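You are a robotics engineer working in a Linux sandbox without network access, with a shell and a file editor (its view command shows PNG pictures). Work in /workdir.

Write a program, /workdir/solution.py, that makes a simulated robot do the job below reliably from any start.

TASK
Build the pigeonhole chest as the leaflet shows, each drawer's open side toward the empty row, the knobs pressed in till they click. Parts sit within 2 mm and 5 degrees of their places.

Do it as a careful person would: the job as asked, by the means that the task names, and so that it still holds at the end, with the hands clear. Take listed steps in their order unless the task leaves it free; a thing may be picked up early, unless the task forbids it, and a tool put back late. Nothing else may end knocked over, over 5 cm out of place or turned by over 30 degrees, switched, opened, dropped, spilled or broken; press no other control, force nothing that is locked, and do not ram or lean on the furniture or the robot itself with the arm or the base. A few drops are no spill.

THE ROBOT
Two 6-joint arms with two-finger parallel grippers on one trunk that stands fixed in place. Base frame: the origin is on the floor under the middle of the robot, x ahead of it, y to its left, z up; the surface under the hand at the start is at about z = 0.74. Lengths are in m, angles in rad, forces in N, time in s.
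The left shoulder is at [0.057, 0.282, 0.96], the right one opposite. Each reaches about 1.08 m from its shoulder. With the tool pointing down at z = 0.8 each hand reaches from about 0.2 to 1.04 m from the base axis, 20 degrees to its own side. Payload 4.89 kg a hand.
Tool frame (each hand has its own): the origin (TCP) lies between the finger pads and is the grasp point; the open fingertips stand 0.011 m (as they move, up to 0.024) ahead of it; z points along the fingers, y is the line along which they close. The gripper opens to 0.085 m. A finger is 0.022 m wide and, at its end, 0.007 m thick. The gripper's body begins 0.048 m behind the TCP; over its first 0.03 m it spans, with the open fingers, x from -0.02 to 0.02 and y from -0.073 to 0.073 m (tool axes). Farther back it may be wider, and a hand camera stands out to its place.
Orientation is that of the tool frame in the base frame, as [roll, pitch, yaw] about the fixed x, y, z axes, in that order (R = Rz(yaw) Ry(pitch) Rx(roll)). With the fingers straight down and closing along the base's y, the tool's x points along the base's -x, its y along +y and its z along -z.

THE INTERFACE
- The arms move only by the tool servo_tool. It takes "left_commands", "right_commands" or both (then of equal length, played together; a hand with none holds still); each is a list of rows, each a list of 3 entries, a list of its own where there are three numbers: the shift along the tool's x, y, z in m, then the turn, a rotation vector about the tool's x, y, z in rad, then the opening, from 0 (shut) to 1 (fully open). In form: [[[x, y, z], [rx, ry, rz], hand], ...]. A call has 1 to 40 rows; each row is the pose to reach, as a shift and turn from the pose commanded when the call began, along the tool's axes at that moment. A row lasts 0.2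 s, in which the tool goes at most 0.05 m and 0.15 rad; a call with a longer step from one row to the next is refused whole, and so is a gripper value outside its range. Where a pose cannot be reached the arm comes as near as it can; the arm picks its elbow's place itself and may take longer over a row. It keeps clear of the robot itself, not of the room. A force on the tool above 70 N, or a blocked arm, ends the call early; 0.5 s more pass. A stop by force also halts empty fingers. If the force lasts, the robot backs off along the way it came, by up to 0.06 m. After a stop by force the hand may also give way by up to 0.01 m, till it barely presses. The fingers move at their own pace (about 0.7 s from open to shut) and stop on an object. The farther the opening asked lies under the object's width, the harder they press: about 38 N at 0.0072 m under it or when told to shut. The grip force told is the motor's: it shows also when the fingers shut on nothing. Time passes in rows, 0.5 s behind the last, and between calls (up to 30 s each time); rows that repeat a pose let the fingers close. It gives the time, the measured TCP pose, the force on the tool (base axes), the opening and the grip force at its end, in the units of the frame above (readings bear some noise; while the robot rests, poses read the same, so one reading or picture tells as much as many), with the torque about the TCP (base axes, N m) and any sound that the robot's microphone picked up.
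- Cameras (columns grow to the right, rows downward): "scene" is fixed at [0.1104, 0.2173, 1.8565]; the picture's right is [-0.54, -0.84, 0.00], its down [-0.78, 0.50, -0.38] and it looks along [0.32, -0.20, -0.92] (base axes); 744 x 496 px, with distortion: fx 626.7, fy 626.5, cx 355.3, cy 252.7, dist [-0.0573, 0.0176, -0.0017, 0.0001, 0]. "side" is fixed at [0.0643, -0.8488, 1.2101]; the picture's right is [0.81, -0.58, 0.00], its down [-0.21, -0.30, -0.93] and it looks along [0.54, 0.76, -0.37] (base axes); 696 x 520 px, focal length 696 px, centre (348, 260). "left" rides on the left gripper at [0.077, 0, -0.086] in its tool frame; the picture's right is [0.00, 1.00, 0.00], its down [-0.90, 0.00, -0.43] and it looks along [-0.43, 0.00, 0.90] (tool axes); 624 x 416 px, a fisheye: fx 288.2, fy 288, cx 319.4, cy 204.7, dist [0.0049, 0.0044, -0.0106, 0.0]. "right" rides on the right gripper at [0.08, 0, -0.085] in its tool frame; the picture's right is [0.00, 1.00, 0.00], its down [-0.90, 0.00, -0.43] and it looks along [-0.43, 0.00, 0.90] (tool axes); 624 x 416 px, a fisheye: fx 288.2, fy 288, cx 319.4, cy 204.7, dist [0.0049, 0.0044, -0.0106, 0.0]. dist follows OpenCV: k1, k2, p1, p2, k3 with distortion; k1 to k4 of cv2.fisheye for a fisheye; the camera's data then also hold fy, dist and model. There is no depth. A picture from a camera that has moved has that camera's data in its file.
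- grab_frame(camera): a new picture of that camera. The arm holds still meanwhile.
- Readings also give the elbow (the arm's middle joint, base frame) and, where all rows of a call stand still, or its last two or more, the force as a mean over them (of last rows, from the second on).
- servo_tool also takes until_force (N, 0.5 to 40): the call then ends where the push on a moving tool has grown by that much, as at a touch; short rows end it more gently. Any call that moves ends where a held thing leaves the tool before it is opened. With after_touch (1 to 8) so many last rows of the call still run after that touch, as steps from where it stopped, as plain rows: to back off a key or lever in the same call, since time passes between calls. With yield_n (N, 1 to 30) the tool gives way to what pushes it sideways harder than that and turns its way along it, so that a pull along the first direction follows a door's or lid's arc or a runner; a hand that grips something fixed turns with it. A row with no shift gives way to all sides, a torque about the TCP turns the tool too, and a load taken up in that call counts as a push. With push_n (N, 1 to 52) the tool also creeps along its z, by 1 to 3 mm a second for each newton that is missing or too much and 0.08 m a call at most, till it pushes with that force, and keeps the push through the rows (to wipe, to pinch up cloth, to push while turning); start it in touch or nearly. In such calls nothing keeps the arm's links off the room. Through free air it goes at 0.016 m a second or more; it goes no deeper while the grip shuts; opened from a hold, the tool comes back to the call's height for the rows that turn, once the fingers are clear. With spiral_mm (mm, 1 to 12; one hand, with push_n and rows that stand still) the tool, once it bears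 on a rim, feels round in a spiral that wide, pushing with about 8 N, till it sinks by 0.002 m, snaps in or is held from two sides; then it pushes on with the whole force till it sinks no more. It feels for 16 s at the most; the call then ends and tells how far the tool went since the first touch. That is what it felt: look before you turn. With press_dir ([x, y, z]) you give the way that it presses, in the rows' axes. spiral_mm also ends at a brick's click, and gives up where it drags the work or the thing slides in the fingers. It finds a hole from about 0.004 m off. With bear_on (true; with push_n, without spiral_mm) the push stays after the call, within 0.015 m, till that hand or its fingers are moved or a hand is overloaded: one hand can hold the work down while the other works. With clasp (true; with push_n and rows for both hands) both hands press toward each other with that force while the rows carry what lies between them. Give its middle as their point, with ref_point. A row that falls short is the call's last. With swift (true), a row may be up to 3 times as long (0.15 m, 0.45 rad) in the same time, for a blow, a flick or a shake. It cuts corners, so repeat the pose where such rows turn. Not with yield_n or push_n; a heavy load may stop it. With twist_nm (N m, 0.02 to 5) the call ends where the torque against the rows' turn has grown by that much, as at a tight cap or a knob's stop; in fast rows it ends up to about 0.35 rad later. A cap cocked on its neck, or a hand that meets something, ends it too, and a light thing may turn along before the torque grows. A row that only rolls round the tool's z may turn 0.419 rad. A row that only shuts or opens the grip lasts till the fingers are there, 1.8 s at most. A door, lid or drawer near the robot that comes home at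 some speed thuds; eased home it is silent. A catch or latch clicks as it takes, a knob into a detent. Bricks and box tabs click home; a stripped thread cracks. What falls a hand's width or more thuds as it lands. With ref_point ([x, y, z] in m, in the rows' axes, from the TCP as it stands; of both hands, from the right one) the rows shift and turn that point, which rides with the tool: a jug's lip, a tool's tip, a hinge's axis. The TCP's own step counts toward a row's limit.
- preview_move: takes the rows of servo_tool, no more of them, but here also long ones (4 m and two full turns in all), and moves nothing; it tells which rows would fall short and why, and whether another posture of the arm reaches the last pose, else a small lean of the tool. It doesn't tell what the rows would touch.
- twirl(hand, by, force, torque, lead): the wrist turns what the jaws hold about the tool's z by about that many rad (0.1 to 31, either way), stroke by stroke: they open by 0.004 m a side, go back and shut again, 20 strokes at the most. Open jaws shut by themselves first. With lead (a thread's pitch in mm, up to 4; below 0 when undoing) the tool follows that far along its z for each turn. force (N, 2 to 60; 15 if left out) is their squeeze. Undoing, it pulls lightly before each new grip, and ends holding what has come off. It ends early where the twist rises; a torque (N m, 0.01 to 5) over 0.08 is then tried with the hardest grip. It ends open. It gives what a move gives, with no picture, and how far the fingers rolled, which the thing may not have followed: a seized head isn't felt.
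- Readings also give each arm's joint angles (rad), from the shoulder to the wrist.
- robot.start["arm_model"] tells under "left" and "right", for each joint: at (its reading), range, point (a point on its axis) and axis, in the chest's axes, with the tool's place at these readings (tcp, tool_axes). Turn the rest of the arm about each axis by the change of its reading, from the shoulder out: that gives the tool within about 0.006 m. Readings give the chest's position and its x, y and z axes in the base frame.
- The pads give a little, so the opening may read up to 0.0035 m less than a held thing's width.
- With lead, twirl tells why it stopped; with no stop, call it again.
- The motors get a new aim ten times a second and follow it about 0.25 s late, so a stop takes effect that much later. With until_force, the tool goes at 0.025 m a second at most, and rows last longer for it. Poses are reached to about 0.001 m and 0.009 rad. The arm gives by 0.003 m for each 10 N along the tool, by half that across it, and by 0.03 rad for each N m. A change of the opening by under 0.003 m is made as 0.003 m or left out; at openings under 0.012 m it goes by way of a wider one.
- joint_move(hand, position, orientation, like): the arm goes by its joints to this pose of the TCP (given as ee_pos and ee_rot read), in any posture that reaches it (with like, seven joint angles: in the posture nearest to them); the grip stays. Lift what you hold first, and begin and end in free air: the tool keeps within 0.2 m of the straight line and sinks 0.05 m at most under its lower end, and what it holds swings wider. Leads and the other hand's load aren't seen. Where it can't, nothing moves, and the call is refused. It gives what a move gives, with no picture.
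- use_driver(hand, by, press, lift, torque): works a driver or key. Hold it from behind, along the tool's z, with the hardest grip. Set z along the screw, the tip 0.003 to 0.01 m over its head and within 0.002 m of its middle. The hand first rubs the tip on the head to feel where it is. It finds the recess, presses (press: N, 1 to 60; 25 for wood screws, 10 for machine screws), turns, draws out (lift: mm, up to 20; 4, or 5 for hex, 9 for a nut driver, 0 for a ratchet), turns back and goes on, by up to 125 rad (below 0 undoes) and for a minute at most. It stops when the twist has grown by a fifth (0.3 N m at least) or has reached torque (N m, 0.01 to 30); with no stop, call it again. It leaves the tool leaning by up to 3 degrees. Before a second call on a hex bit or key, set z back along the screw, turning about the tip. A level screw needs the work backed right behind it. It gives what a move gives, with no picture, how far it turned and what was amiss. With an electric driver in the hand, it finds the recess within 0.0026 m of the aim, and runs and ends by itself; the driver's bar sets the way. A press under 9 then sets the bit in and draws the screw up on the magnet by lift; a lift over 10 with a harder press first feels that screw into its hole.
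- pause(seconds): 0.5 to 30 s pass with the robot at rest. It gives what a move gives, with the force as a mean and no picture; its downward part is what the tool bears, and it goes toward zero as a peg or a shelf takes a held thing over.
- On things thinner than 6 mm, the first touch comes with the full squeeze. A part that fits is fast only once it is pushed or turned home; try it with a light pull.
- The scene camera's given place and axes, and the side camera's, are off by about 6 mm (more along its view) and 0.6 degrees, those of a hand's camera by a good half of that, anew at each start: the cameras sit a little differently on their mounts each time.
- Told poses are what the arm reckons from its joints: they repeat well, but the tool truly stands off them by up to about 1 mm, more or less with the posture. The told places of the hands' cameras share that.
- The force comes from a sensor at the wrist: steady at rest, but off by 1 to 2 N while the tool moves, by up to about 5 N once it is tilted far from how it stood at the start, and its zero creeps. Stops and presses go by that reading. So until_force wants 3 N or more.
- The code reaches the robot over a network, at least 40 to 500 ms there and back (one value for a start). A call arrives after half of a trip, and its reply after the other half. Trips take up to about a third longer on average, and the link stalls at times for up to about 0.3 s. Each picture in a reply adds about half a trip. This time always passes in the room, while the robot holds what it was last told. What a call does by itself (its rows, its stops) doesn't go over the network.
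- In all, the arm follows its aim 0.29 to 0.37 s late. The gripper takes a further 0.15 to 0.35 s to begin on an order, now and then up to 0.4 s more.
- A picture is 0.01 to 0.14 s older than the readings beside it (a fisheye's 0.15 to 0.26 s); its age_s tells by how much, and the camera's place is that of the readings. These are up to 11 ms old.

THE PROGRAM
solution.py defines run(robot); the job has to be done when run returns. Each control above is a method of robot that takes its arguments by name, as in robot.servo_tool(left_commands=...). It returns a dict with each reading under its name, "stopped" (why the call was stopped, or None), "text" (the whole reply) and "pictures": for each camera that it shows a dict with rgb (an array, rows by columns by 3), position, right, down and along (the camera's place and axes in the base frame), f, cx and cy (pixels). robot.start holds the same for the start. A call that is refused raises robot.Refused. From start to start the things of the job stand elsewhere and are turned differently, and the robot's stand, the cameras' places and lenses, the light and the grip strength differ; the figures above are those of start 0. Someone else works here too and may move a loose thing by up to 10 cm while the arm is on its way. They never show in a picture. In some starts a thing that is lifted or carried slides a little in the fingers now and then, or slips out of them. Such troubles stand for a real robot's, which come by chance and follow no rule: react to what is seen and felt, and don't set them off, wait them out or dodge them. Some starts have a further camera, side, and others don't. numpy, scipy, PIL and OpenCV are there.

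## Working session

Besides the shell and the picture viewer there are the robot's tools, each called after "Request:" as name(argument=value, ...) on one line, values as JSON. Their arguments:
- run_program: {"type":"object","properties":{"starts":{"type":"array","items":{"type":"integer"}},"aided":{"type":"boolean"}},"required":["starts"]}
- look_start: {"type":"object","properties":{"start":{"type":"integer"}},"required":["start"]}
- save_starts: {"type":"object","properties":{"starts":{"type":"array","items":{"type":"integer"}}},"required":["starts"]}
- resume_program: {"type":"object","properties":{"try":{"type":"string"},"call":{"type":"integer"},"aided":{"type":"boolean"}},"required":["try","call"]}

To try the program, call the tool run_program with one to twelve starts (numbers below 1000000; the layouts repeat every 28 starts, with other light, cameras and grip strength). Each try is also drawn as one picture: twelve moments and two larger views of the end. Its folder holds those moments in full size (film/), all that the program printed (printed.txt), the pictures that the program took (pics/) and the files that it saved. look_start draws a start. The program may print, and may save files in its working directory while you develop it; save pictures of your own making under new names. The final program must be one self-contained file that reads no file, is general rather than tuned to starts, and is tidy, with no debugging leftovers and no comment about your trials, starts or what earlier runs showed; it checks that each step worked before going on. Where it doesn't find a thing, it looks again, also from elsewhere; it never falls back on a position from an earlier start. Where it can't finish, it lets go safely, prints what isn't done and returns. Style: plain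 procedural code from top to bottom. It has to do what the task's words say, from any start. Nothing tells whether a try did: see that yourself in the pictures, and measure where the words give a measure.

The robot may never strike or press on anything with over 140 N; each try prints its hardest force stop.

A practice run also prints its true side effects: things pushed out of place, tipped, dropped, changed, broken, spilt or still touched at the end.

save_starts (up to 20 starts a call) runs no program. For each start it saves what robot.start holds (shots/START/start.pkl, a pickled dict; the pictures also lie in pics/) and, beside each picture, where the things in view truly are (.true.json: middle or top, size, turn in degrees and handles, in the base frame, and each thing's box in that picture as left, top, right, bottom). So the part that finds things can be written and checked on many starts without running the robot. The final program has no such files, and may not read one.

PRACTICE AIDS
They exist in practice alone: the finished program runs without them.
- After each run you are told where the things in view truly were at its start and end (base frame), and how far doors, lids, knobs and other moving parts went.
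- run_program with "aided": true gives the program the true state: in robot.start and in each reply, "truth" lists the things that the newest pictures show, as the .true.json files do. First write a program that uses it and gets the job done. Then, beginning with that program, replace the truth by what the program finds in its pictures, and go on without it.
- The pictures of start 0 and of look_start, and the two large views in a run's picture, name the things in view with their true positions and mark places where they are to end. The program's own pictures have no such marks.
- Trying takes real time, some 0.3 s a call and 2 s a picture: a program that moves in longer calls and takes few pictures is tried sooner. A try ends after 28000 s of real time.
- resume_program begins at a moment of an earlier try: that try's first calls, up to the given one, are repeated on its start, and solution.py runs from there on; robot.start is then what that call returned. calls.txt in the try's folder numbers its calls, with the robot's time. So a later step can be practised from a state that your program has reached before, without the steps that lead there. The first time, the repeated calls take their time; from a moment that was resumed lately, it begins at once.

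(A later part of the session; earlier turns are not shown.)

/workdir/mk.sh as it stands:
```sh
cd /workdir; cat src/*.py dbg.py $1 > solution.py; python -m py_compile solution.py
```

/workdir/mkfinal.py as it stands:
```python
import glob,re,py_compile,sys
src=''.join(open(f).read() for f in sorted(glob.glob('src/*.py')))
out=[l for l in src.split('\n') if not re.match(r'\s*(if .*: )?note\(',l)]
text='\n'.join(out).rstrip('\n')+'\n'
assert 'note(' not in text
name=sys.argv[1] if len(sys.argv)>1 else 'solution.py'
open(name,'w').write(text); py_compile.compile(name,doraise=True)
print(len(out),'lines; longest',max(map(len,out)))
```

Request:
resume_program(try="runs/038_start195", call=582)

```text
start 195: the program ran to its end; ended at 1807 s after 71 calls; force stops 0; side effects: none; picture: runs/044_start195/film.png
truly, at the start (base frame, m): pigeonhole case middle [0.617, -0.004, 0.782], turned -92.0 degrees; slotted shelf middle [0.61, 0.27, 0.781], turned -90.0 degrees; slotted shelf middle [0.65, 0.27, 0.781], turned -90.0 degrees; slotted upright middle [0.69, 0.27, 0.781], turned -90.0 degrees; slotted upright middle [0.73, 0.27, 0.781], turned -90.0 degrees; small drawer middle [0.609, -0.216, 0.775], turned 41.0 degrees; small drawer middle [0.46, -0.11, 0.775], turned 113.0 degrees; small drawer middle [0.703, -0.167, 0.775], turned -156.0 degrees; small drawer middle [0.887, -0.359, 0.775], turned 32.0 degrees; small drawer middle [0.629, -0.372, 0.775], turned 10.0 degrees; small drawer middle [0.782, -0.466, 0.775], turned -167.0 degrees; edge strip middle [0.435, 0.055, 0.745], turned 91.0 degrees; edge strip middle [0.5, -0.357, 0.745], turned 75.0 degrees; maple knob middle [0.571, 0.288, 0.75], turned -119.0 degrees; maple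 knob middle [0.439, 0.342, 0.75], turned 65.0 degrees; maple knob middle [0.488, 0.046, 0.75], turned -65.0 degrees
truly, at the end (base frame, m): pigeonhole case middle [0.617, -0.004, 0.782], turned -92.0 degrees; slotted shelf middle [0.645, -0.005, 0.781], turned -92.0 degrees; slotted shelf middle [0.589, -0.004, 0.781], turned -92.0 degrees; slotted upright middle [0.616, -0.035, 0.781], turned -2.0 degrees; slotted upright middle [0.618, 0.027, 0.781], turned -2.0 degrees; small drawer middle [0.674, -0.006, 0.781], turned -92.0 degrees; small drawer middle [0.675, 0.056, 0.781], turned -92.0 degrees; small drawer middle [0.615, -0.066, 0.781], turned -92.0 degrees; small drawer middle [0.617, -0.004, 0.781], turned -92.0 degrees; small drawer middle [0.671, -0.068, 0.781], turned -91.0 degrees; small drawer middle [0.619, 0.058, 0.781], turned -92.0 degrees; edge strip middle [0.708, -0.007, 0.821], turned 88.0 degrees; edge strip middle [0.527, -0.002, 0.821], turned 89.0 degrees; maple knob middle [0.617, -0.004, 0.823], turned 168.0 degrees; maple knob middle [0.674, -0.006, 0.823], turned 132.0 degrees; maple knob middle [0.671, -0.068, 0.823], turned -111.0 degrees
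```

```bash
cd /workdir && cut -c1-130 $(ls -d runs/*_start195 | tail -1)/log.txt | grep -v ' case \|in hand\| off ' | head -40
```

```text
1577 v0 stock knob 1 0.88 head(793,235)
1577 v0 relocate knob on its head left [0.79 0.23 0.74 0.00 0.00 -0.10] [-0.00 0.00 0.03 1.57 2.72 -0.00] [0.87 0.36 0.74 0.00 0.0
1609 v1 hover knob on its head 0.6757 0.9 1 [0.3 0.7 -0.0 -0.1 -0.1 -0.0]
1617 v1 closed 0.02 21.8 [-0.50 -0.40 1.20]
1622 v1 HALT  stopped in row 7 (left hand): the held thing left the tool; the commanded pose is now the measured one
1632 v2 stock knob 1 0.78 head(869,361)
1632 v2 push over knob on its head left [0.87 0.36 0.74 -0.00 -0.00 -0.10] [0.02 0.00 0.05 0.00 3.14 0.00]
1637 v3 hover knob on its head 0.4518 0.784 1 [-0.1 0.1 0.0 -0.0 -0.0 0.0]
1665 v6 stock knob 1 1.00(851,366)
1665 v6 relocate knob left [0.85 0.37 0.75 -0.00 0.00 3.09] [0.00 -0.00 0.02 -3.14 0.00 0.00] [0.87 0.36 0.75 -0.00 -0.00 -1.57]
1700 v7 hover knob 0.6067 0.964 1 [0.3 0.0 0.3 1.2 267.5 9.3]
1706 v7 closed 0.0196 21.7 [-0.50 -0.40 1.30]
1726 v8 stock knob 1 0.80(870,360)
1726 v8 PLAN knob left [0.87 0.36 0.75 0.23 0.19 -1.57] [-0.01 0.00 0.02 2.85 -0.00 1.32]
1734 v9 hover knob 0.4702 0.8691 1 [-0.4 -0.6 -0.0 -18.6 -0.2 -33.7]
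1741 v9 closed 0.0196 21.3 [3.80 -1.30 0.20]
1774 v15 OFF knob [-1.5 0.4 1.1 2.4 50.6 3.0] 0.5329
1776 v15 down knob 1.988 [-0.30 -1.60 4.20]
1795 v15 SOUND ['heard: snap']
1797 v15 pushed [-3.80 0.70 25.00] -1.963
1800 v15 PRESSED knob 25 -1.563  snap 0.182
1801 v15 DONE
```

```bash
cd /workdir && rm -rf src_045 && cp -r src src_045 && python mkfinal.py final_045.py && sh mk.sh && cat lg.sh
```

```text
1774 lines; longest 121
for d in runs/$1_start*; do echo "== $d"; grep -E "MISHAP|HALT|SHORT|thud|GIVEUP|DONE|CRASH|RETHINK|NO WAY|WATCH|drag|blocked" $d/log.txt | sed 's/; the commanded pose is now the measured one//' | cut -c1-${2:-90} | awk '{k=$3 $4 $5 $6 $7; if(k==p){n++} else {if(n)print "     (+" n ")"; n=0; print}; p=k} END{if(n)print "     (+" n ")"}'; done
```

Request:
run_program(starts=[200,201,202,203,204,205,206,207,208,209,210,211])

```text
start 200: the program ran to its end; ended at 1754 s after 629 calls; force stops 0; side effects: none; picture: runs/045_start200/film.png
truly, at the start (base frame, m): pigeonhole case middle [0.601, -0.026, 0.782], turned -173.0 degrees; slotted shelf middle [0.56, 0.22, 0.781], turned -90.0 degrees; slotted shelf middle [0.6, 0.22, 0.781], turned -90.0 degrees; slotted upright middle [0.64, 0.22, 0.781], turned -90.0 degrees; slotted upright middle [0.68, 0.22, 0.781], turned -90.0 degrees; small drawer middle [0.435, -0.227, 0.775], turned -134.0 degrees; small drawer middle [0.439, -0.401, 0.775], turned 155.0 degrees; small drawer middle [0.556, -0.308, 0.775], turned -93.0 degrees; small drawer middle [0.673, -0.192, 0.775], turned 124.0 degrees; small drawer middle [0.722, -0.344, 0.775], turned 40.0 degrees; small drawer middle [0.591, -0.408, 0.775], turned 137.0 degrees; edge strip middle [0.445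, -0.024, 0.745], turned -97.0 degrees; edge strip middle [0.477, -0.5, 0.745], turned -2.0 degrees; maple knob middle [0.418, 0.305, 0.753], turned 101.0 degrees; maple knob middle [0.427, 0.389, 0.75], turned 138.0 degrees; maple knob middle [0.526, 0.129, 0.75], turned 77.0 degrees
truly, at the end (base frame, m): pigeonhole case middle [0.602, -0.027, 0.782], turned -173.0 degrees; slotted shelf middle [0.605, -0.055, 0.781], turned -173.0 degrees; slotted shelf middle [0.598, 0.001, 0.781], turned -173.0 degrees; slotted upright middle [0.571, -0.031, 0.781], turned -83.0 degrees; slotted upright middle [0.632, -0.023, 0.781], turned -83.0 degrees; small drawer middle [0.609, -0.083, 0.781], turned -173.0 degrees; small drawer middle [0.54, -0.035, 0.781], turned -173.0 degrees; small drawer middle [0.67, -0.074, 0.781], turned -173.0 degrees; small drawer middle [0.548, -0.09, 0.781], turned -173.0 degrees; small drawer middle [0.663, -0.019, 0.781], turned -173.0 degrees; small drawer middle [0.602, -0.026, 0.781], turned -173.0 degrees; edge strip middle [0.59, 0.062, 0.821], turned -173.0 degrees; edge strip middle [0.614, -0.116, 0.821], turned 7.0 degrees; maple knob middle [0.602, -0.026, 0.823], turned 146.0 degrees; maple knob middle [0.67, -0.074, 0.823], turned 145.0 degrees; maple knob middle [0.54, -0.035, 0.823], turned -145.0 degrees
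Trouble with the drawer: the part is not where it was.

start 201: the program ran to its end; ended at 1659 s after 621 calls; force stops 0; side effects: none; picture: runs/045_start201/film.png
truly, at the start (base frame, m): pigeonhole case middle [0.568, 0.058, 0.782], turned -90.0 degrees; slotted shelf middle [0.56, 0.32, 0.781], turned -90.0 degrees; slotted shelf middle [0.6, 0.32, 0.781], turned -90.0 degrees; slotted upright middle [0.64, 0.32, 0.781], turned -90.0 degrees; slotted upright middle [0.68, 0.32, 0.781], turned -90.0 degrees; small drawer middle [0.613, -0.16, 0.775], turned -161.0 degrees; small drawer middle [0.445, -0.455, 0.775], turned -75.0 degrees; small drawer middle [0.494, -0.153, 0.775], turned -98.0 degrees; small drawer middle [0.544, -0.267, 0.775], turned -146.0 degrees; small drawer middle [0.733, -0.234, 0.775], turned -33.0 degrees; small drawer middle [0.596, -0.37, 0.775], turned -151.0 degrees; edge strip middle [0.362, 0.077, 0.745], turned -86.0 degrees; edge strip middle [0.411, -0.158, 0.745], turned -74.0 degrees; maple knob middle [0.434, 0.162, 0.75], turned 98.0 degrees; maple knob middle [0.639, 0.205, 0.75], turned 125.0 degrees; maple knob middle [0.423, 0.006, 0.75], turned -37.0 degrees
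truly, at the end (base frame, m): pigeonhole case middle [0.567, 0.057, 0.782], turned -90.0 degrees; slotted shelf middle [0.595, 0.057, 0.781], turned 90.0 degrees; slotted shelf middle [0.539, 0.057, 0.781], turned 90.0 degrees; slotted upright middle [0.567, 0.026, 0.781], turned -180.0 degrees; slotted upright middle [0.567, 0.088, 0.781], turned -180.0 degrees; small drawer middle [0.567, 0.058, 0.781], turned -90.0 degrees; small drawer middle [0.623, 0.057, 0.781], turned -90.0 degrees; small drawer middle [0.623, 0.119, 0.781], turned -90.0 degrees; small drawer middle [0.566, 0.119, 0.781], turned -90.0 degrees; small drawer middle [0.567, -0.005, 0.781], turned -90.0 degrees; small drawer middle [0.623, -0.005, 0.781], turned -90.0 degrees; edge strip middle [0.658, 0.057, 0.821], turned -90.0 degrees; edge strip middle [0.477, 0.057, 0.821], turned -90.0 degrees; maple knob middle [0.567, 0.058, 0.823], turned -161.0 degrees; maple knob middle [0.567, -0.005, 0.823], turned 120.0 degrees; maple knob middle [0.623, 0.057, 0.823], turned -136.0 degrees

start 202: the program ran to its end; ended at 3685 s after 1041 calls; force stops 0; side effects: pigeon knob4 on the floor; picture: runs/045_start202/film.png
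truly, at the start (base frame, m): pigeonhole case middle [0.575, 0.0, 0.782], turned -90.0 degrees; slotted shelf middle [0.56, 0.27, 0.781], turned -90.0 degrees; slotted shelf middle [0.6, 0.27, 0.781], turned -90.0 degrees; slotted upright middle [0.64, 0.27, 0.781], turned -90.0 degrees; slotted upright middle [0.68, 0.27, 0.781], turned -90.0 degrees; small drawer middle [0.555, -0.202, 0.775], turned -145.0 degrees; small drawer middle [0.694, -0.402, 0.775], turned -162.0 degrees; small drawer middle [0.595, -0.293, 0.775], turned 42.0 degrees; small drawer middle [0.493, -0.302, 0.775], turned -111.0 degrees; small drawer middle [0.496, -0.435, 0.775], turned -153.0 degrees; small drawer middle [0.677, -0.168, 0.775], turned -12.0 degrees; edge strip middle [0.378, -0.185, 0.745], turned 82.0 degrees; edge strip middle [0.432, -0.353, 0.745], turned 91.0 degrees; maple knob middle [0.663, 0.142, 0.75], turned 10.0 degrees; maple knob middle [0.44, 0.366, 0.75], turned -145.0 degrees; maple knob middle [0.427, 0.415, 0.75], turned -109.0 degrees
truly, at the end (base frame, m): pigeonhole case middle [0.576, 0.0, 0.782], turned -90.0 degrees; slotted shelf middle [0.604, 0.0, 0.781], turned -90.0 degrees; slotted shelf middle [0.547, 0.0, 0.781], turned -90.0 degrees; slotted upright middle [0.575, -0.031, 0.781], turned 0.0 degrees; slotted upright middle [0.576, 0.031, 0.781], turned 0.0 degrees; small drawer middle [0.575, 0.062, 0.781], turned -90.0 degrees; small drawer middle [0.575, 0.001, 0.781], turned -90.0 degrees; small drawer middle [0.631, -0.062, 0.781], turned -90.0 degrees; small drawer middle [0.632, 0.062, 0.781], turned -90.0 degrees; small drawer middle [0.631, 0.0, 0.781], turned -90.0 degrees; small drawer middle [0.575, -0.061, 0.781],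 turned -90.0 degrees; edge strip middle [0.666, 0.0, 0.821], turned 90.0 degrees; edge strip middle [0.486, 0.0, 0.821], turned -90.0 degrees; maple knob middle [0.575, -0.061, 0.823], turned 154.0 degrees; maple knob middle [0.632, 0.062, 0.823], turned 158.0 degrees; maple knob middle [0.631, -0.062, 0.823], turned 133.0 degrees
Trouble with the knob: the fingers did not close on the part.
Trouble with the knob: the part is not where it was.
Trouble with the knob: there is no room for the fingers.
Trouble with the knob: there is no room for the fingers.
Trouble with the knob: the fingers did not close on the part.
Trouble with the knob: there is no room for the fingers.
Trouble with the knob: there is no room for the fingers.
Trouble with the knob: there is no room for the fingers.
Trouble with the knob: the part is not where it was.
Trouble with the knob: the part is not where it was.
Trouble with the knob: there is no room for the fingers.
Trouble with the knob: the part is not where it was.
Not finished: the next knob could not be fitted. Still to fit: 1 x knob.

start 203: the program ran to its end; ended at 1555 s after 615 calls; force stops 0; side effects: none; picture: runs/045_start203/film.png
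truly, at the start (base frame, m): pigeonhole case middle [0.734, 0.058, 0.782], turned -177.0 degrees; slotted shelf middle [0.71, 0.32, 0.781], turned -90.0 degrees; slotted shelf middle [0.75, 0.32, 0.781], turned -90.0 degrees; slotted upright middle [0.79, 0.32, 0.781], turned -90.0 degrees; slotted upright middle [0.83, 0.32, 0.781], turned -90.0 degrees; small drawer middle [0.686, -0.141, 0.775], turned -54.0 degrees; small drawer middle [0.836, -0.139, 0.775], turned 76.0 degrees; small drawer middle [0.947, -0.207, 0.775], turned -103.0 degrees; small drawer middle [0.699, -0.421, 0.775], turned -149.0 degrees; small drawer middle [0.779, -0.274, 0.775], turned -151.0 degrees; small drawer middle [0.797, -0.453, 0.775], turned -19.0 degrees; edge strip middle [0.555, 0.052, 0.745], turned -99.0 degrees; edge strip middle [0.587, -0.231, 0.745], turned -77.0 degrees; maple knob middle [0.536, 0.192, 0.75], turned 98.0 degrees; maple knob middle [0.675, 0.199, 0.75], turned 26.0 degrees; maple knob middle [0.585, 0.197, 0.75], turned 1.0 degrees
truly, at the end (base frame, m): pigeonhole case middle [0.733, 0.057, 0.782], turned -177.0 degrees; slotted shelf middle [0.734, 0.03, 0.781], turned -177.0 degrees; slotted shelf middle [0.732, 0.086, 0.781], turned -177.0 degrees; slotted upright middle [0.702, 0.056, 0.781], turned 93.0 degrees; slotted upright middle [0.764, 0.059, 0.781], turned 93.0 degrees; small drawer middle [0.798, 0.004, 0.781], turned -177.0 degrees; small drawer middle [0.675, -0.001, 0.781], turned -177.0 degrees; small drawer middle [0.671, 0.055, 0.781], turned -177.0 degrees; small drawer middle [0.736, 0.001, 0.781], turned -177.0 degrees; small drawer middle [0.795, 0.061, 0.781], turned -177.0 degrees; small drawer middle [0.734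, 0.058, 0.781], turned -177.0 degrees; edge strip middle [0.728, 0.147, 0.821], turned 3.0 degrees; edge strip middle [0.737, -0.033, 0.821], turned 3.0 degrees; maple knob middle [0.795, 0.061, 0.823], turned 138.0 degrees; maple knob middle [0.675, -0.001, 0.823], turned 120.0 degrees; maple knob middle [0.736, 0.001, 0.823], turned 136.0 degrees

start 204: the program ran to its end; ended at 1869 s after 708 calls; force stops 0; side effects: none; picture: runs/045_start204/film.png
truly, at the start (base frame, m): pigeonhole case middle [0.583, 0.093, 0.782], turned -90.0 degrees; slotted shelf middle [0.56, 0.37, 0.781], turned -90.0 degrees; slotted shelf middle [0.6, 0.37, 0.781], turned -90.0 degrees; slotted upright middle [0.64, 0.37, 0.781], turned -90.0 degrees; slotted upright middle [0.68, 0.37, 0.781], turned -90.0 degrees; small drawer middle [0.752, -0.258, 0.775], turned 18.0 degrees; small drawer middle [0.49, -0.069, 0.775], turned 170.0 degrees; small drawer middle [0.707, -0.161, 0.775], turned -23.0 degrees; small drawer middle [0.604, -0.063, 0.775], turned 160.0 degrees; small drawer middle [0.536, -0.158, 0.775], turned -173.0 degrees; small drawer middle [0.746, -0.366, 0.775], turned -171.0 degrees; edge strip middle [0.442, 0.165, 0.745], turned -89.0 degrees; edge strip middle [0.461, -0.309, 0.745], turned -52.0 degrees; maple knob middle [0.49, 0.536, 0.75], turned 20.0 degrees; maple knob middle [0.604, 0.539, 0.75], turned 163.0 degrees; maple knob middle [0.523, 0.263, 0.75], turned -107.0 degrees
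truly, at the end (base frame, m): pigeonhole case middle [0.582, 0.092, 0.782], turned -90.0 degrees; slotted shelf middle [0.61, 0.092, 0.781], turned 90.0 degrees; slotted shelf middle [0.554, 0.092, 0.781], turned 90.0 degrees; slotted upright middle [0.582, 0.123, 0.781], turned 180.0 degrees; slotted upright middle [0.582, 0.061, 0.781], turned 180.0 degrees; small drawer middle [0.581, 0.03, 0.781], turned -90.0 degrees; small drawer middle [0.638, 0.154, 0.781], turned -90.0 degrees; small drawer middle [0.638, 0.03, 0.781], turned -90.0 degrees; small drawer middle [0.638, 0.092, 0.781], turned -90.0 degrees; small drawer middle [0.582, 0.092, 0.781], turned -90.0 degrees; small drawer middle [0.582, 0.154, 0.781], turned -90.0 degrees; edge strip middle [0.492, 0.093, 0.821], turned -90.0 degrees; edge strip middle [0.673, 0.092, 0.821], turned 90.0 degrees; maple knob middle [0.582, 0.092, 0.823], turned 125.0 degrees; maple knob middle [0.638, 0.154, 0.823], turned 136.0 degrees; maple knob middle [0.581, 0.03, 0.823], turned -114.0 degrees
Trouble with the drawer: the part slipped out of the fingers.

start 205: the program ran to its end; ended at 86 s after 37 calls; force stops 0; side effects: none; picture: runs/045_start205/film.png
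truly, at the start (base frame, m): pigeonhole case middle [0.69, -0.081, 0.782], turned -83.0 degrees; slotted shelf middle [0.66, 0.17, 0.781], turned -90.0 degrees; slotted shelf middle [0.7, 0.17, 0.781], turned -90.0 degrees; slotted upright middle [0.74, 0.17, 0.781], turned -90.0 degrees; slotted upright middle [0.78, 0.17, 0.781], turned -90.0 degrees; small drawer middle [0.799, -0.416, 0.775], turned -94.0 degrees; small drawer middle [0.56, -0.548, 0.775], turned 135.0 degrees; small drawer middle [0.765, -0.622, 0.775], turned 143.0 degrees; small drawer middle [0.668, -0.272, 0.775], turned 12.0 degrees; small drawer middle [0.677, -0.42, 0.775], turned -105.0 degrees; small drawer middle [0.561, -0.252, 0.775], turned 89.0 degrees; edge strip middle [0.531, -0.039, 0.745], turned -78.0 degrees; edge strip middle [0.488, -0.326, 0.745], turned -96.0 degrees; maple knob middle [0.679, 0.344, 0.75], turned 120.0 degrees; maple knob middle [0.609, 0.069, 0.75], turned 3.0 degrees; maple knob middle [0.54, 0.348, 0.75], turned -32.0 degrees
truly, at the end (base frame, m): pigeonhole case middle [0.69, -0.081, 0.782], turned -83.0 degrees; slotted shelf middle [0.66, 0.17, 0.781], turned -90.0 degrees; slotted shelf middle [0.7, 0.17, 0.781], turned -90.0 degrees; slotted upright middle [0.74, 0.17, 0.781], turned -90.0 degrees; slotted upright middle [0.78, 0.17, 0.781], turned -90.0 degrees; small drawer middle [0.799, -0.416, 0.775], turned -94.0 degrees; small drawer middle [0.56, -0.548, 0.775], turned 135.0 degrees; small drawer middle [0.765, -0.622, 0.775], turned 143.0 degrees; small drawer middle [0.668, -0.272, 0.775], turned 12.0 degrees; small drawer middle [0.677, -0.42, 0.775], turned -105.0 degrees; small drawer middle [0.561, -0.252, 0.775],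 turned 89.0 degrees; edge strip middle [0.531, -0.039, 0.745], turned -78.0 degrees; edge strip middle [0.488, -0.326, 0.745], turned -96.0 degrees; maple knob middle [0.679, 0.344, 0.75], turned 120.0 degrees; maple knob middle [0.609, 0.069, 0.75], turned 3.0 degrees; maple knob middle [0.54, 0.348, 0.75], turned -32.0 degrees
Not finished: the case was not found. Still to fit: 2 x shelf, 2 x upright, 2 x strip, 6 x drawer, 6 x knob.

start 206: the program ran to its end; ended at 1648 s after 632 calls; force stops 0; side effects: none; picture: runs/045_start206/film.png
truly, at the start (base frame, m): pigeonhole case middle [0.676, 0.07, 0.782], turned -93.0 degrees; slotted shelf middle [0.66, 0.37, 0.781], turned -90.0 degrees; slotted shelf middle [0.7, 0.37, 0.781], turned -90.0 degrees; slotted upright middle [0.74, 0.37, 0.781], turned -90.0 degrees; slotted upright middle [0.78, 0.37, 0.781], turned -90.0 degrees; small drawer middle [0.664, -0.108, 0.775], turned -76.0 degrees; small drawer middle [0.861, -0.205, 0.775], turned -18.0 degrees; small drawer middle [0.708, -0.248, 0.775], turned 9.0 degrees; small drawer middle [0.85, -0.287, 0.775], turned -64.0 degrees; small drawer middle [0.588, -0.224, 0.775], turned 91.0 degrees; small drawer middle [0.757, -0.378, 0.775], turned -33.0 degrees; edge strip middle [0.502, 0.1, 0.745], turned -116.0 degrees; edge strip middle [0.505, -0.259, 0.745], turned -73.0 degrees; maple knob middle [0.832, 0.366, 0.75], turned 96.0 degrees; maple knob middle [0.612, 0.259, 0.75], turned 154.0 degrees; maple knob middle [0.521, 0.466, 0.75], turned 156.0 degrees
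truly, at the end (base frame, m): pigeonhole case middle [0.677, 0.069, 0.782], turned -93.0 degrees; slotted shelf middle [0.705, 0.068, 0.781], turned 87.0 degrees; slotted shelf middle [0.648, 0.071, 0.781], turned 87.0 degrees; slotted upright middle [0.675, 0.039, 0.781], turned 177.0 degrees; slotted upright middle [0.678, 0.101, 0.781], turned 177.0 degrees; small drawer middle [0.73, 0.005, 0.781], turned -93.0 degrees; small drawer middle [0.673, 0.008, 0.781], turned -93.0 degrees; small drawer middle [0.677, 0.07, 0.781], turned -93.0 degrees; small drawer middle [0.732, 0.066, 0.781], turned -93.0 degrees; small drawer middle [0.736, 0.128, 0.781], turned -93.0 degrees; small drawer middle [0.679, 0.132, 0.781], turned -93.0 degrees; edge strip middle [0.767, 0.064, 0.821], turned -93.0 degrees; edge strip middle [0.587, 0.073, 0.821], turned 87.0 degrees; maple knob middle [0.677, 0.07, 0.823], turned 156.0 degrees; maple knob middle [0.673, 0.008, 0.823], turned 105.0 degrees; maple knob middle [0.732, 0.066, 0.823], turned 10.0 degrees

start 207: the program ran to its end; ended at 1682 s after 614 calls; force stops 0; side effects: none; picture: runs/045_start207/film.png
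truly, at the start (base frame, m): pigeonhole case middle [0.71, -0.019, 0.782], turned -96.0 degrees; slotted shelf middle [0.66, 0.27, 0.781], turned -90.0 degrees; slotted shelf middle [0.7, 0.27, 0.781], turned -90.0 degrees; slotted upright middle [0.74, 0.27, 0.781], turned -90.0 degrees; slotted upright middle [0.78, 0.27, 0.781], turned -90.0 degrees; small drawer middle [0.786, -0.245, 0.775], turned 157.0 degrees; small drawer middle [0.56, -0.189, 0.775], turned -80.0 degrees; small drawer middle [0.624, -0.43, 0.775], turned -76.0 degrees; small drawer middle [0.687, -0.197, 0.775], turned 73.0 degrees; small drawer middle [0.854, -0.409, 0.775], turned -144.0 degrees; small drawer middle [0.59, -0.343, 0.775], turned -119.0 degrees; edge strip middle [0.486, -0.002, 0.745], turned -91.0 degrees; edge strip middle [0.492, -0.407, 0.745], turned 102.0 degrees; maple knob middle [0.743, 0.419, 0.75], turned 62.0 degrees; maple knob middle [0.497, 0.144, 0.75], turned 8.0 degrees; maple knob middle [0.64, 0.14, 0.75], turned -157.0 degrees
truly, at the end (base frame, m): pigeonhole case middle [0.71, -0.02, 0.782], turned -96.0 degrees; slotted shelf middle [0.738, -0.023, 0.781], turned -96.0 degrees; slotted shelf middle [0.681, -0.016, 0.781], turned -96.0 degrees; slotted upright middle [0.706, -0.05, 0.781], turned -6.0 degrees; slotted upright middle [0.713, 0.011, 0.781], turned -6.0 degrees; small drawer middle [0.703, -0.081, 0.781], turned -97.0 degrees; small drawer middle [0.772, 0.035, 0.781], turned -96.0 degrees; small drawer middle [0.758, -0.088, 0.781], turned -96.0 degrees; small drawer middle [0.716, 0.042, 0.781], turned -96.0 degrees; small drawer middle [0.71, -0.02, 0.781], turned -97.0 degrees; small drawer middle [0.766, -0.026, 0.781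], turned -96.0 degrees; edge strip middle [0.799, -0.03, 0.821], turned -96.0 degrees; edge strip middle [0.62, -0.01, 0.821], turned -96.0 degrees; maple knob middle [0.716, 0.042, 0.823], turned 131.0 degrees; maple knob middle [0.766, -0.026, 0.823], turned 128.0 degrees; maple knob middle [0.758, -0.088, 0.823], turned 130.0 degrees
Trouble with the drawer: the part is not where it was.

start 208: the program ran to its end; ended at 1708 s after 613 calls; force stops 0; side effects: none; picture: runs/045_start208/film.png
truly, at the start (base frame, m): pigeonhole case middle [0.695, -0.012, 0.782], turned -89.0 degrees; slotted shelf middle [0.66, 0.27, 0.781], turned -90.0 degrees; slotted shelf middle [0.7, 0.27, 0.781], turned -90.0 degrees; slotted upright middle [0.74, 0.27, 0.781], turned -90.0 degrees; slotted upright middle [0.78, 0.27, 0.781], turned -90.0 degrees; small drawer middle [0.672, -0.385, 0.775], turned 179.0 degrees; small drawer middle [0.582, -0.199, 0.775], turned 176.0 degrees; small drawer middle [0.647, -0.296, 0.775], turned 51.0 degrees; small drawer middle [0.753, -0.191, 0.775], turned -73.0 degrees; small drawer middle [0.908, -0.345, 0.775], turned 27.0 degrees; small drawer middle [0.649, -0.474, 0.775], turned -121.0 degrees; edge strip middle [0.56, 0.045, 0.745], turned -87.0 degrees; edge strip middle [0.516, -0.329, 0.745], turned -93.0 degrees; maple knob middle [0.694, 0.145, 0.75], turned 26.0 degrees; maple knob middle [0.75, 0.389, 0.75], turned 84.0 degrees; maple knob middle [0.502, 0.107, 0.75], turned 43.0 degrees
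truly, at the end (base frame, m): pigeonhole case middle [0.694, -0.012, 0.782], turned -89.0 degrees; slotted shelf middle [0.722, -0.011, 0.781], turned -89.0 degrees; slotted shelf middle [0.666, -0.012, 0.781], turned -89.0 degrees; slotted upright middle [0.695, -0.042, 0.781], turned 1.0 degrees; slotted upright middle [0.693, 0.019, 0.781], turned 1.0 degrees; small drawer middle [0.695, -0.073, 0.781], turned -88.0 degrees; small drawer middle [0.693, 0.05, 0.781], turned -89.0 degrees; small drawer middle [0.75, -0.01, 0.781], turned -89.0 degrees; small drawer middle [0.751, -0.073, 0.781], turned -89.0 degrees; small drawer middle [0.694, -0.012, 0.781], turned -89.0 degrees; small drawer middle [0.748, 0.051, 0.781], turned -89.0 degrees; edge strip middle [0.605, -0.013, 0.821], turned -89.0 degrees; edge strip middle [0.785, -0.01, 0.821], turned 91.0 degrees; maple knob middle [0.693, 0.05, 0.823], turned 155.0 degrees; maple knob middle [0.694, -0.012, 0.823], turned 136.0 degrees; maple knob middle [0.75, -0.01, 0.823], turned 135.0 degrees
Trouble with the drawer: the part is not where it was.

start 209: the program ran to its end; ended at 2022 s after 662 calls; force stops 0; side effects: none; picture: runs/045_start209/film.png
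truly, at the start (base frame, m): pigeonhole case middle [0.675, -0.05, 0.782], turned -90.0 degrees; slotted shelf middle [0.66, 0.22, 0.781], turned -90.0 degrees; slotted shelf middle [0.7, 0.22, 0.781], turned -90.0 degrees; slotted upright middle [0.74, 0.22, 0.781], turned -90.0 degrees; slotted upright middle [0.78, 0.22, 0.781], turned -90.0 degrees; small drawer middle [0.505, -0.08, 0.775], turned 71.0 degrees; small drawer middle [0.607, -0.294, 0.775], turned 38.0 degrees; small drawer middle [0.627, -0.393, 0.775], turned 45.0 degrees; small drawer middle [0.731, -0.221, 0.775], turned -169.0 degrees; small drawer middle [0.723, -0.445, 0.775], turned 153.0 degrees; small drawer middle [0.882, -0.36, 0.775], turned 11.0 degrees; edge strip middle [0.687, 0.093, 0.745], turned -1.0 degrees; edge strip middle [0.545, -0.295, 0.745], turned -90.0 degrees; maple knob middle [0.827, 0.217, 0.75], turned 146.0 degrees; maple knob middle [0.621, 0.212, 0.756], turned -24.0 degrees; maple knob middle [0.501, 0.157, 0.75], turned -113.0 degrees
truly, at the end (base frame, m): pigeonhole case middle [0.675, -0.05, 0.782], turned -90.0 degrees; slotted shelf middle [0.702, -0.05, 0.781], turned -90.0 degrees; slotted shelf middle [0.646, -0.05, 0.781], turned -90.0 degrees; slotted upright middle [0.674, -0.081, 0.781], turned 0.0 degrees; slotted upright middle [0.674, -0.019, 0.781], turned 0.0 degrees; small drawer middle [0.73, -0.05, 0.781], turned -90.0 degrees; small drawer middle [0.73, -0.112, 0.781], turned -90.0 degrees; small drawer middle [0.73, 0.012, 0.781], turned -90.0 degrees; small drawer middle [0.674, -0.049, 0.781], turned -90.0 degrees; small drawer middle [0.674, 0.012, 0.781], turned -90.0 degrees; small drawer middle [0.674, -0.112, 0.781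], turned -90.0 degrees; edge strip middle [0.584, -0.05, 0.821], turned -90.0 degrees; edge strip middle [0.765, -0.05, 0.821], turned -90.0 degrees; maple knob middle [0.73, -0.05, 0.823], turned 152.0 degrees; maple knob middle [0.674, 0.012, 0.823], turned 66.0 degrees; maple knob middle [0.674, -0.049, 0.823], turned 132.0 degrees
Trouble with the knob: the fingers did not close on the part.
Trouble with the knob: the part is not where it was.

start 210: the program ran to its end; ended at 1849 s after 632 calls; force stops 0; side effects: none; picture: runs/045_start210/film.png
truly, at the start (base frame, m): pigeonhole case middle [0.516, -0.106, 0.782], turned -98.0 degrees; slotted shelf middle [0.51, 0.17, 0.781], turned -90.0 degrees; slotted shelf middle [0.55, 0.17, 0.781], turned -90.0 degrees; slotted upright middle [0.59, 0.17, 0.781], turned -90.0 degrees; slotted upright middle [0.63, 0.17, 0.781], turned -90.0 degrees; small drawer middle [0.639, -0.59, 0.775], turned 5.0 degrees; small drawer middle [0.58, -0.284, 0.775], turned -51.0 degrees; small drawer middle [0.637, -0.392, 0.775], turned -18.0 degrees; small drawer middle [0.522, -0.45, 0.775], turned 91.0 degrees; small drawer middle [0.463, -0.543, 0.775], turned 47.0 degrees; small drawer middle [0.723, -0.417, 0.775], turned -160.0 degrees; edge strip middle [0.346, -0.123, 0.745], turned -101.0 degrees; edge strip middle [0.366, -0.416, 0.745], turned 81.0 degrees; maple knob middle [0.439, 0.291, 0.75], turned 155.0 degrees; maple knob middle [0.337, 0.069, 0.75], turned 40.0 degrees; maple knob middle [0.35, 0.31, 0.75], turned 15.0 degrees
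truly, at the end (base frame, m): pigeonhole case middle [0.516, -0.106, 0.782], turned -98.0 degrees; slotted shelf middle [0.544, -0.11, 0.781], turned -98.0 degrees; slotted shelf middle [0.488, -0.102, 0.781], turned -98.0 degrees; slotted upright middle [0.512, -0.137, 0.781], turned 172.0 degrees; slotted upright middle [0.521, -0.076, 0.781], turned 172.0 degrees; small drawer middle [0.525, -0.045, 0.781], turned -98.0 degrees; small drawer middle [0.563, -0.175, 0.781], turned -98.0 degrees; small drawer middle [0.507, -0.167, 0.781], turned -98.0 degrees; small drawer middle [0.572, -0.114, 0.781], turned -98.0 degrees; small drawer middle [0.581, -0.053, 0.781], turned -98.0 degrees; small drawer middle [0.516, -0.106, 0.781], turned -98.0 degrees; edge strip middle [0.427, -0.094, 0.821], turned -98.0 degrees; edge strip middle [0.606, -0.119, 0.821], turned -98.0 degrees; maple knob middle [0.563, -0.175, 0.823], turned 127.0 degrees; maple knob middle [0.581, -0.053, 0.823], turned 129.0 degrees; maple knob middle [0.516, -0.106, 0.823], turned 157.0 degrees

start 211: the program ran to its end; ended at 1872 s after 698 calls; force stops 0; side effects: none; picture: runs/045_start211/film.png
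truly, at the start (base frame, m): pigeonhole case middle [0.525, -0.05, 0.782], turned -90.0 degrees; slotted shelf middle [0.51, 0.22, 0.781], turned -90.0 degrees; slotted shelf middle [0.55, 0.22, 0.781], turned -90.0 degrees; slotted upright middle [0.59, 0.22, 0.781], turned -90.0 degrees; slotted upright middle [0.63, 0.22, 0.781], turned -90.0 degrees; small drawer middle [0.613, -0.513, 0.775], turned -153.0 degrees; small drawer middle [0.386, -0.527, 0.775], turned 1.0 degrees; small drawer middle [0.444, -0.317, 0.775], turned 138.0 degrees; small drawer middle [0.65, -0.361, 0.775], turned 136.0 degrees; small drawer middle [0.551, -0.245, 0.775], turned 119.0 degrees; small drawer middle [0.561, -0.419, 0.775], turned 2.0 degrees; edge strip middle [0.367, 0.017, 0.745], turned -110.0 degrees; edge strip middle [0.365, -0.314, 0.745], turned -96.0 degrees; maple knob middle [0.471, 0.243, 0.75], turned -64.0 degrees; maple knob middle [0.446, 0.113, 0.75], turned -71.0 degrees; maple knob middle [0.385, 0.311, 0.75], turned 139.0 degrees
truly, at the end (base frame, m): pigeonhole case middle [0.525, -0.05, 0.782], turned -90.0 degrees; slotted shelf middle [0.553, -0.05, 0.781], turned -90.0 degrees; slotted shelf middle [0.497, -0.05, 0.781], turned -90.0 degrees; slotted upright middle [0.525, -0.081, 0.781], turned 180.0 degrees; slotted upright middle [0.525, -0.019, 0.781], turned 0.0 degrees; small drawer middle [0.525, -0.111, 0.781], turned -90.0 degrees; small drawer middle [0.582, -0.05, 0.781], turned -90.0 degrees; small drawer middle [0.525, 0.012, 0.781], turned -90.0 degrees; small drawer middle [0.581, -0.113, 0.781], turned -90.0 degrees; small drawer middle [0.581, 0.012, 0.781], turned -90.0 degrees; small drawer middle [0.524, -0.05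, 0.781], turned -90.0 degrees; edge strip middle [0.435, -0.05, 0.821], turned -90.0 degrees; edge strip middle [0.616, -0.05, 0.821], turned 90.0 degrees; maple knob middle [0.525, -0.111, 0.823], turned -146.0 degrees; maple knob middle [0.582, -0.05, 0.823], turned -135.0 degrees; maple knob middle [0.525, 0.012, 0.823], turned 124.0 degrees
Trouble with the knob: the part slipped out of the fingers.
Trouble with the knob: the part slipped out of the fingers.
```

```bash
cd /workdir; ls; wc -l src/*.py; cat lib.py; cat dbg.py; cat lg.sh; cat mkfinal.py
```

```text
__pycache__
_r.py
_res.py
ba.py
ba2.py
ba3.py
cal
cal.pkl
col.py
crop.py
dbg.py
dev.py
drop.py
ds
ds.py
e1.py
e2.py
ed.py
ends.py
exp1.py
exp2.py
exp3.py
final.py
final_036.py
final_045.py
kin.py
ld.py
lg.sh
lib.py
mk.sh
mkfinal.py
o1.txt
o2.txt
p1.py
p2.py
p3.py
p4.py
p5.py
pics
replay.py
rs.py
rs2.py
rs3.py
runs
sc_click.py
sc_head.py
sc_pull.py
sc_topple.py
shots
solution.py
src
src_015
src_016b
src_021
src_023
src_035
src_036
src_045
st1.py
st188.pkl
st195.pkl
start0
surveys.pkl
t1.py
t10.py
t11.py
t12.py
t13.py
t14.py
t15.py
t16.py
t17.py
t18.py
t19.py
t2.py
t20.py
t21.py
t22.py
t23.py
t24.py
t25.py
t26.py
t27.py
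t28.py
t29.py
t3.py
t30.py
t31.py
t32.py
t33.py
t34.py
t35.py
t36.py
t37.py
t38.py
t39.py
t4.py
t40.py
t41.py
t42.py
t43.py
t44.py
t45.py
t46.py
t47.py
t48.py
t5.py
t6.py
t7.py
t8.py
t9.py
tl.py
v
   91 src/a_head.py
  149 src/b_move.py
  160 src/c_shapes.py
  392 src/d_see.py
  400 src/e_scene.py
  310 src/f_work.py
  295 src/g_fit.py
 1797 total
import pickle,glob,time,sys
src=''.join(open(f).read() for f in sorted(glob.glob('/workdir/src/*.py')))
exec(compile(src,'all','exec'),globals())
src_survey=survey
from dev import tile
def note(*a): pass
STARTS=[28,29,30,31,32,35,37,41,46,47,49,50]
def survey(s):
    sh,st,pp=pickle.load(open(f'/workdir/runs/008_start{s}/shots.pkl','rb'))
    state['read']=st
    state['mount']={h:inv(measured(h))@camera_pose(pp[h]) for h in HANDS}
    state['mount_error']={h:np.eye(4) for h in HANDS}
    try: state['mount_error']=pickle.load(open(f'/workdir/cal/{s}.pkl','rb'))
    except Exception: pass
    return [dict(make_view(x[1],x[2],{x[1]:(camera_pose(x[2])@inv(state['mount'][x[1]]),0.085)}),name=x[0]) for x in sh],st['truth']
def true(truth,name):
    return [flat(*t['centre'][:2],t['foot_top_z'][0],np.radians(t['yaw'])) for t in truth if name in t['name']]
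def draw(view,items,s=2,crop=None):
    im=cv2.resize(view['rgb'][...,::-1],None,fx=s,fy=s,interpolation=cv2.INTER_CUBIC); U=[]
    for P,col in items:
        uv=pixels(view,carry(inv(eye(view)),P)); U.append(uv)
        for u in uv: cv2.circle(im,(int(round(((u[0]+.5)*s-.5)*16)),int(round(((u[1]+.5)*s-.5)*16))),14,col,-1,cv2.LINE_AA,4)
    if crop:
        U=np.vstack(U); a=np.clip(U.min(0)-crop,0,None).astype(int)*s; b=(U.max(0)+crop).astype(int)*s; im=im[a[1]:b[1],a[0]:b[0]]
    return im
def shown(view,parts,others=[]): return carry(parts[0]['pose'],outline(view,parts,others)[:,:3])
def fmt(a,k=1e3,f='%6.1f'): return ' '.join(f%(v*k) for v in a)
def ray(view,uv):
    x=(np.array(uv,float)-(view['cx'],view['cy']))/(view['f'],view['fy']); td=np.linalg.norm(x); t=td
    for _ in range(9): t=td/np.polyval(np.r_[view['dist'][::-1],1.0],t*t)
    return eye(view)[:3,3],eye(view)[:3,:3]@np.r_[x/td*np.sin(t),np.cos(t)]
def hit(view,uv,k,val):
    p,d=ray(view,uv); return p+d*(val-p[k])/d[k]
_cache={}
def V(run,k):
    """view k of a run folder prefix; also restores the state of that moment"""
    if run not in _cache:
        f=(glob.glob(f'/workdir/runs/{run}/views.pkl') or sorted(glob.glob(f'/workdir/runs/{run}*/views.pkl')))[-1]; _cache.clear(); _cache[run]=pickle.load(open(f,'rb'))
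    v=dict(_cache[run][k]); state.update(pickle.loads(v['state'])); v['rgb']=cv2.imdecode(v['rgb'],1)
    return make_view(v['hand'],v,v.get('grippers') or {v['hand']:(v['tool'],v['opening'])})


import pickle as _pk, traceback as _tb
_log = open("log.txt", "w")
_views = []
def note(*a):
    def f(x):
        if isinstance(x, np.ndarray):
            k = 1e3 if np.abs(x).max() < 0.3 and len(x) != 3 else 1
            return "[" + " ".join(("%.1f" if k > 1 else "%.2f") % (v * k) for v in x) + "]"
        return "%.4g" % x if isinstance(x, float) else ('STOP ' + str(x)[8:20] + str(x).partition('):')[2][:40] if str(x).startswith('stopped') else str(x)[:400])
    print("%4.0f v%d" % (state["read"]["time_s"], len(_views) - 1), *map(f, a), file=_log, flush=True)
_look = look
def look(hand):
    view = _look(hand)
    keep = {k: v for k, v in view.items() if k not in ("light", "logs", "red")}
    keep["rgb"] = cv2.imencode(".png", view["rgb"])[1]
    keep["state"] = _pk.dumps({k: v for k, v in state.items() if k not in ("robot", "read")})
    _views.append(keep)
    return view
_take = take_readings
def take_readings(reply):
    if reply["stopped"] and "as much as was asked" not in reply["stopped"]:
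        note("HALT", " " + reply["stopped"][:200])
    if "short" in reply["text"]:
        note("SHORT", [l[:200] for l in reply["text"].split("\n") if "short" in l])
    if "sound" in reply["text"] or "heard" in reply["text"]:
        note("SOUND", [l for l in reply["text"].split("\n") if "sound" in l or "heard" in l])
    return _take(reply)
_run = run
def run(robot):
    try:
        _run(robot)
    except Exception:
        note("CRASH"); _tb.print_exc(file=_log); _log.flush(); print("CRASH")
    finally:
        _pk.dump(_views, open("views.pkl", "wb"))
for d in runs/$1_start*; do echo "== $d"; grep -E "MISHAP|HALT|SHORT|thud|GIVEUP|DONE|CRASH|RETHINK|NO WAY|WATCH|drag|blocked" $d/log.txt | sed 's/; the commanded pose is now the measured one//' | cut -c1-${2:-90} | awk '{k=$3 $4 $5 $6 $7; if(k==p){n++} else {if(n)print "     (+" n ")"; n=0; print}; p=k} END{if(n)print "     (+" n ")"}'; done
import glob,re,py_compile,sys
src=''.join(open(f).read() for f in sorted(glob.glob('src/*.py')))
out=[l for l in src.split('\n') if not re.match(r'\s*(if .*: )?note\(',l)]
text='\n'.join(out).rstrip('\n')+'\n'
assert 'note(' not in text
name=sys.argv[1] if len(sys.argv)>1 else 'solution.py'
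open(name,'w').write(text); py_compile.compile(name,doraise=True)
print(len(out),'lines; longest',max(map(len,out)))
```

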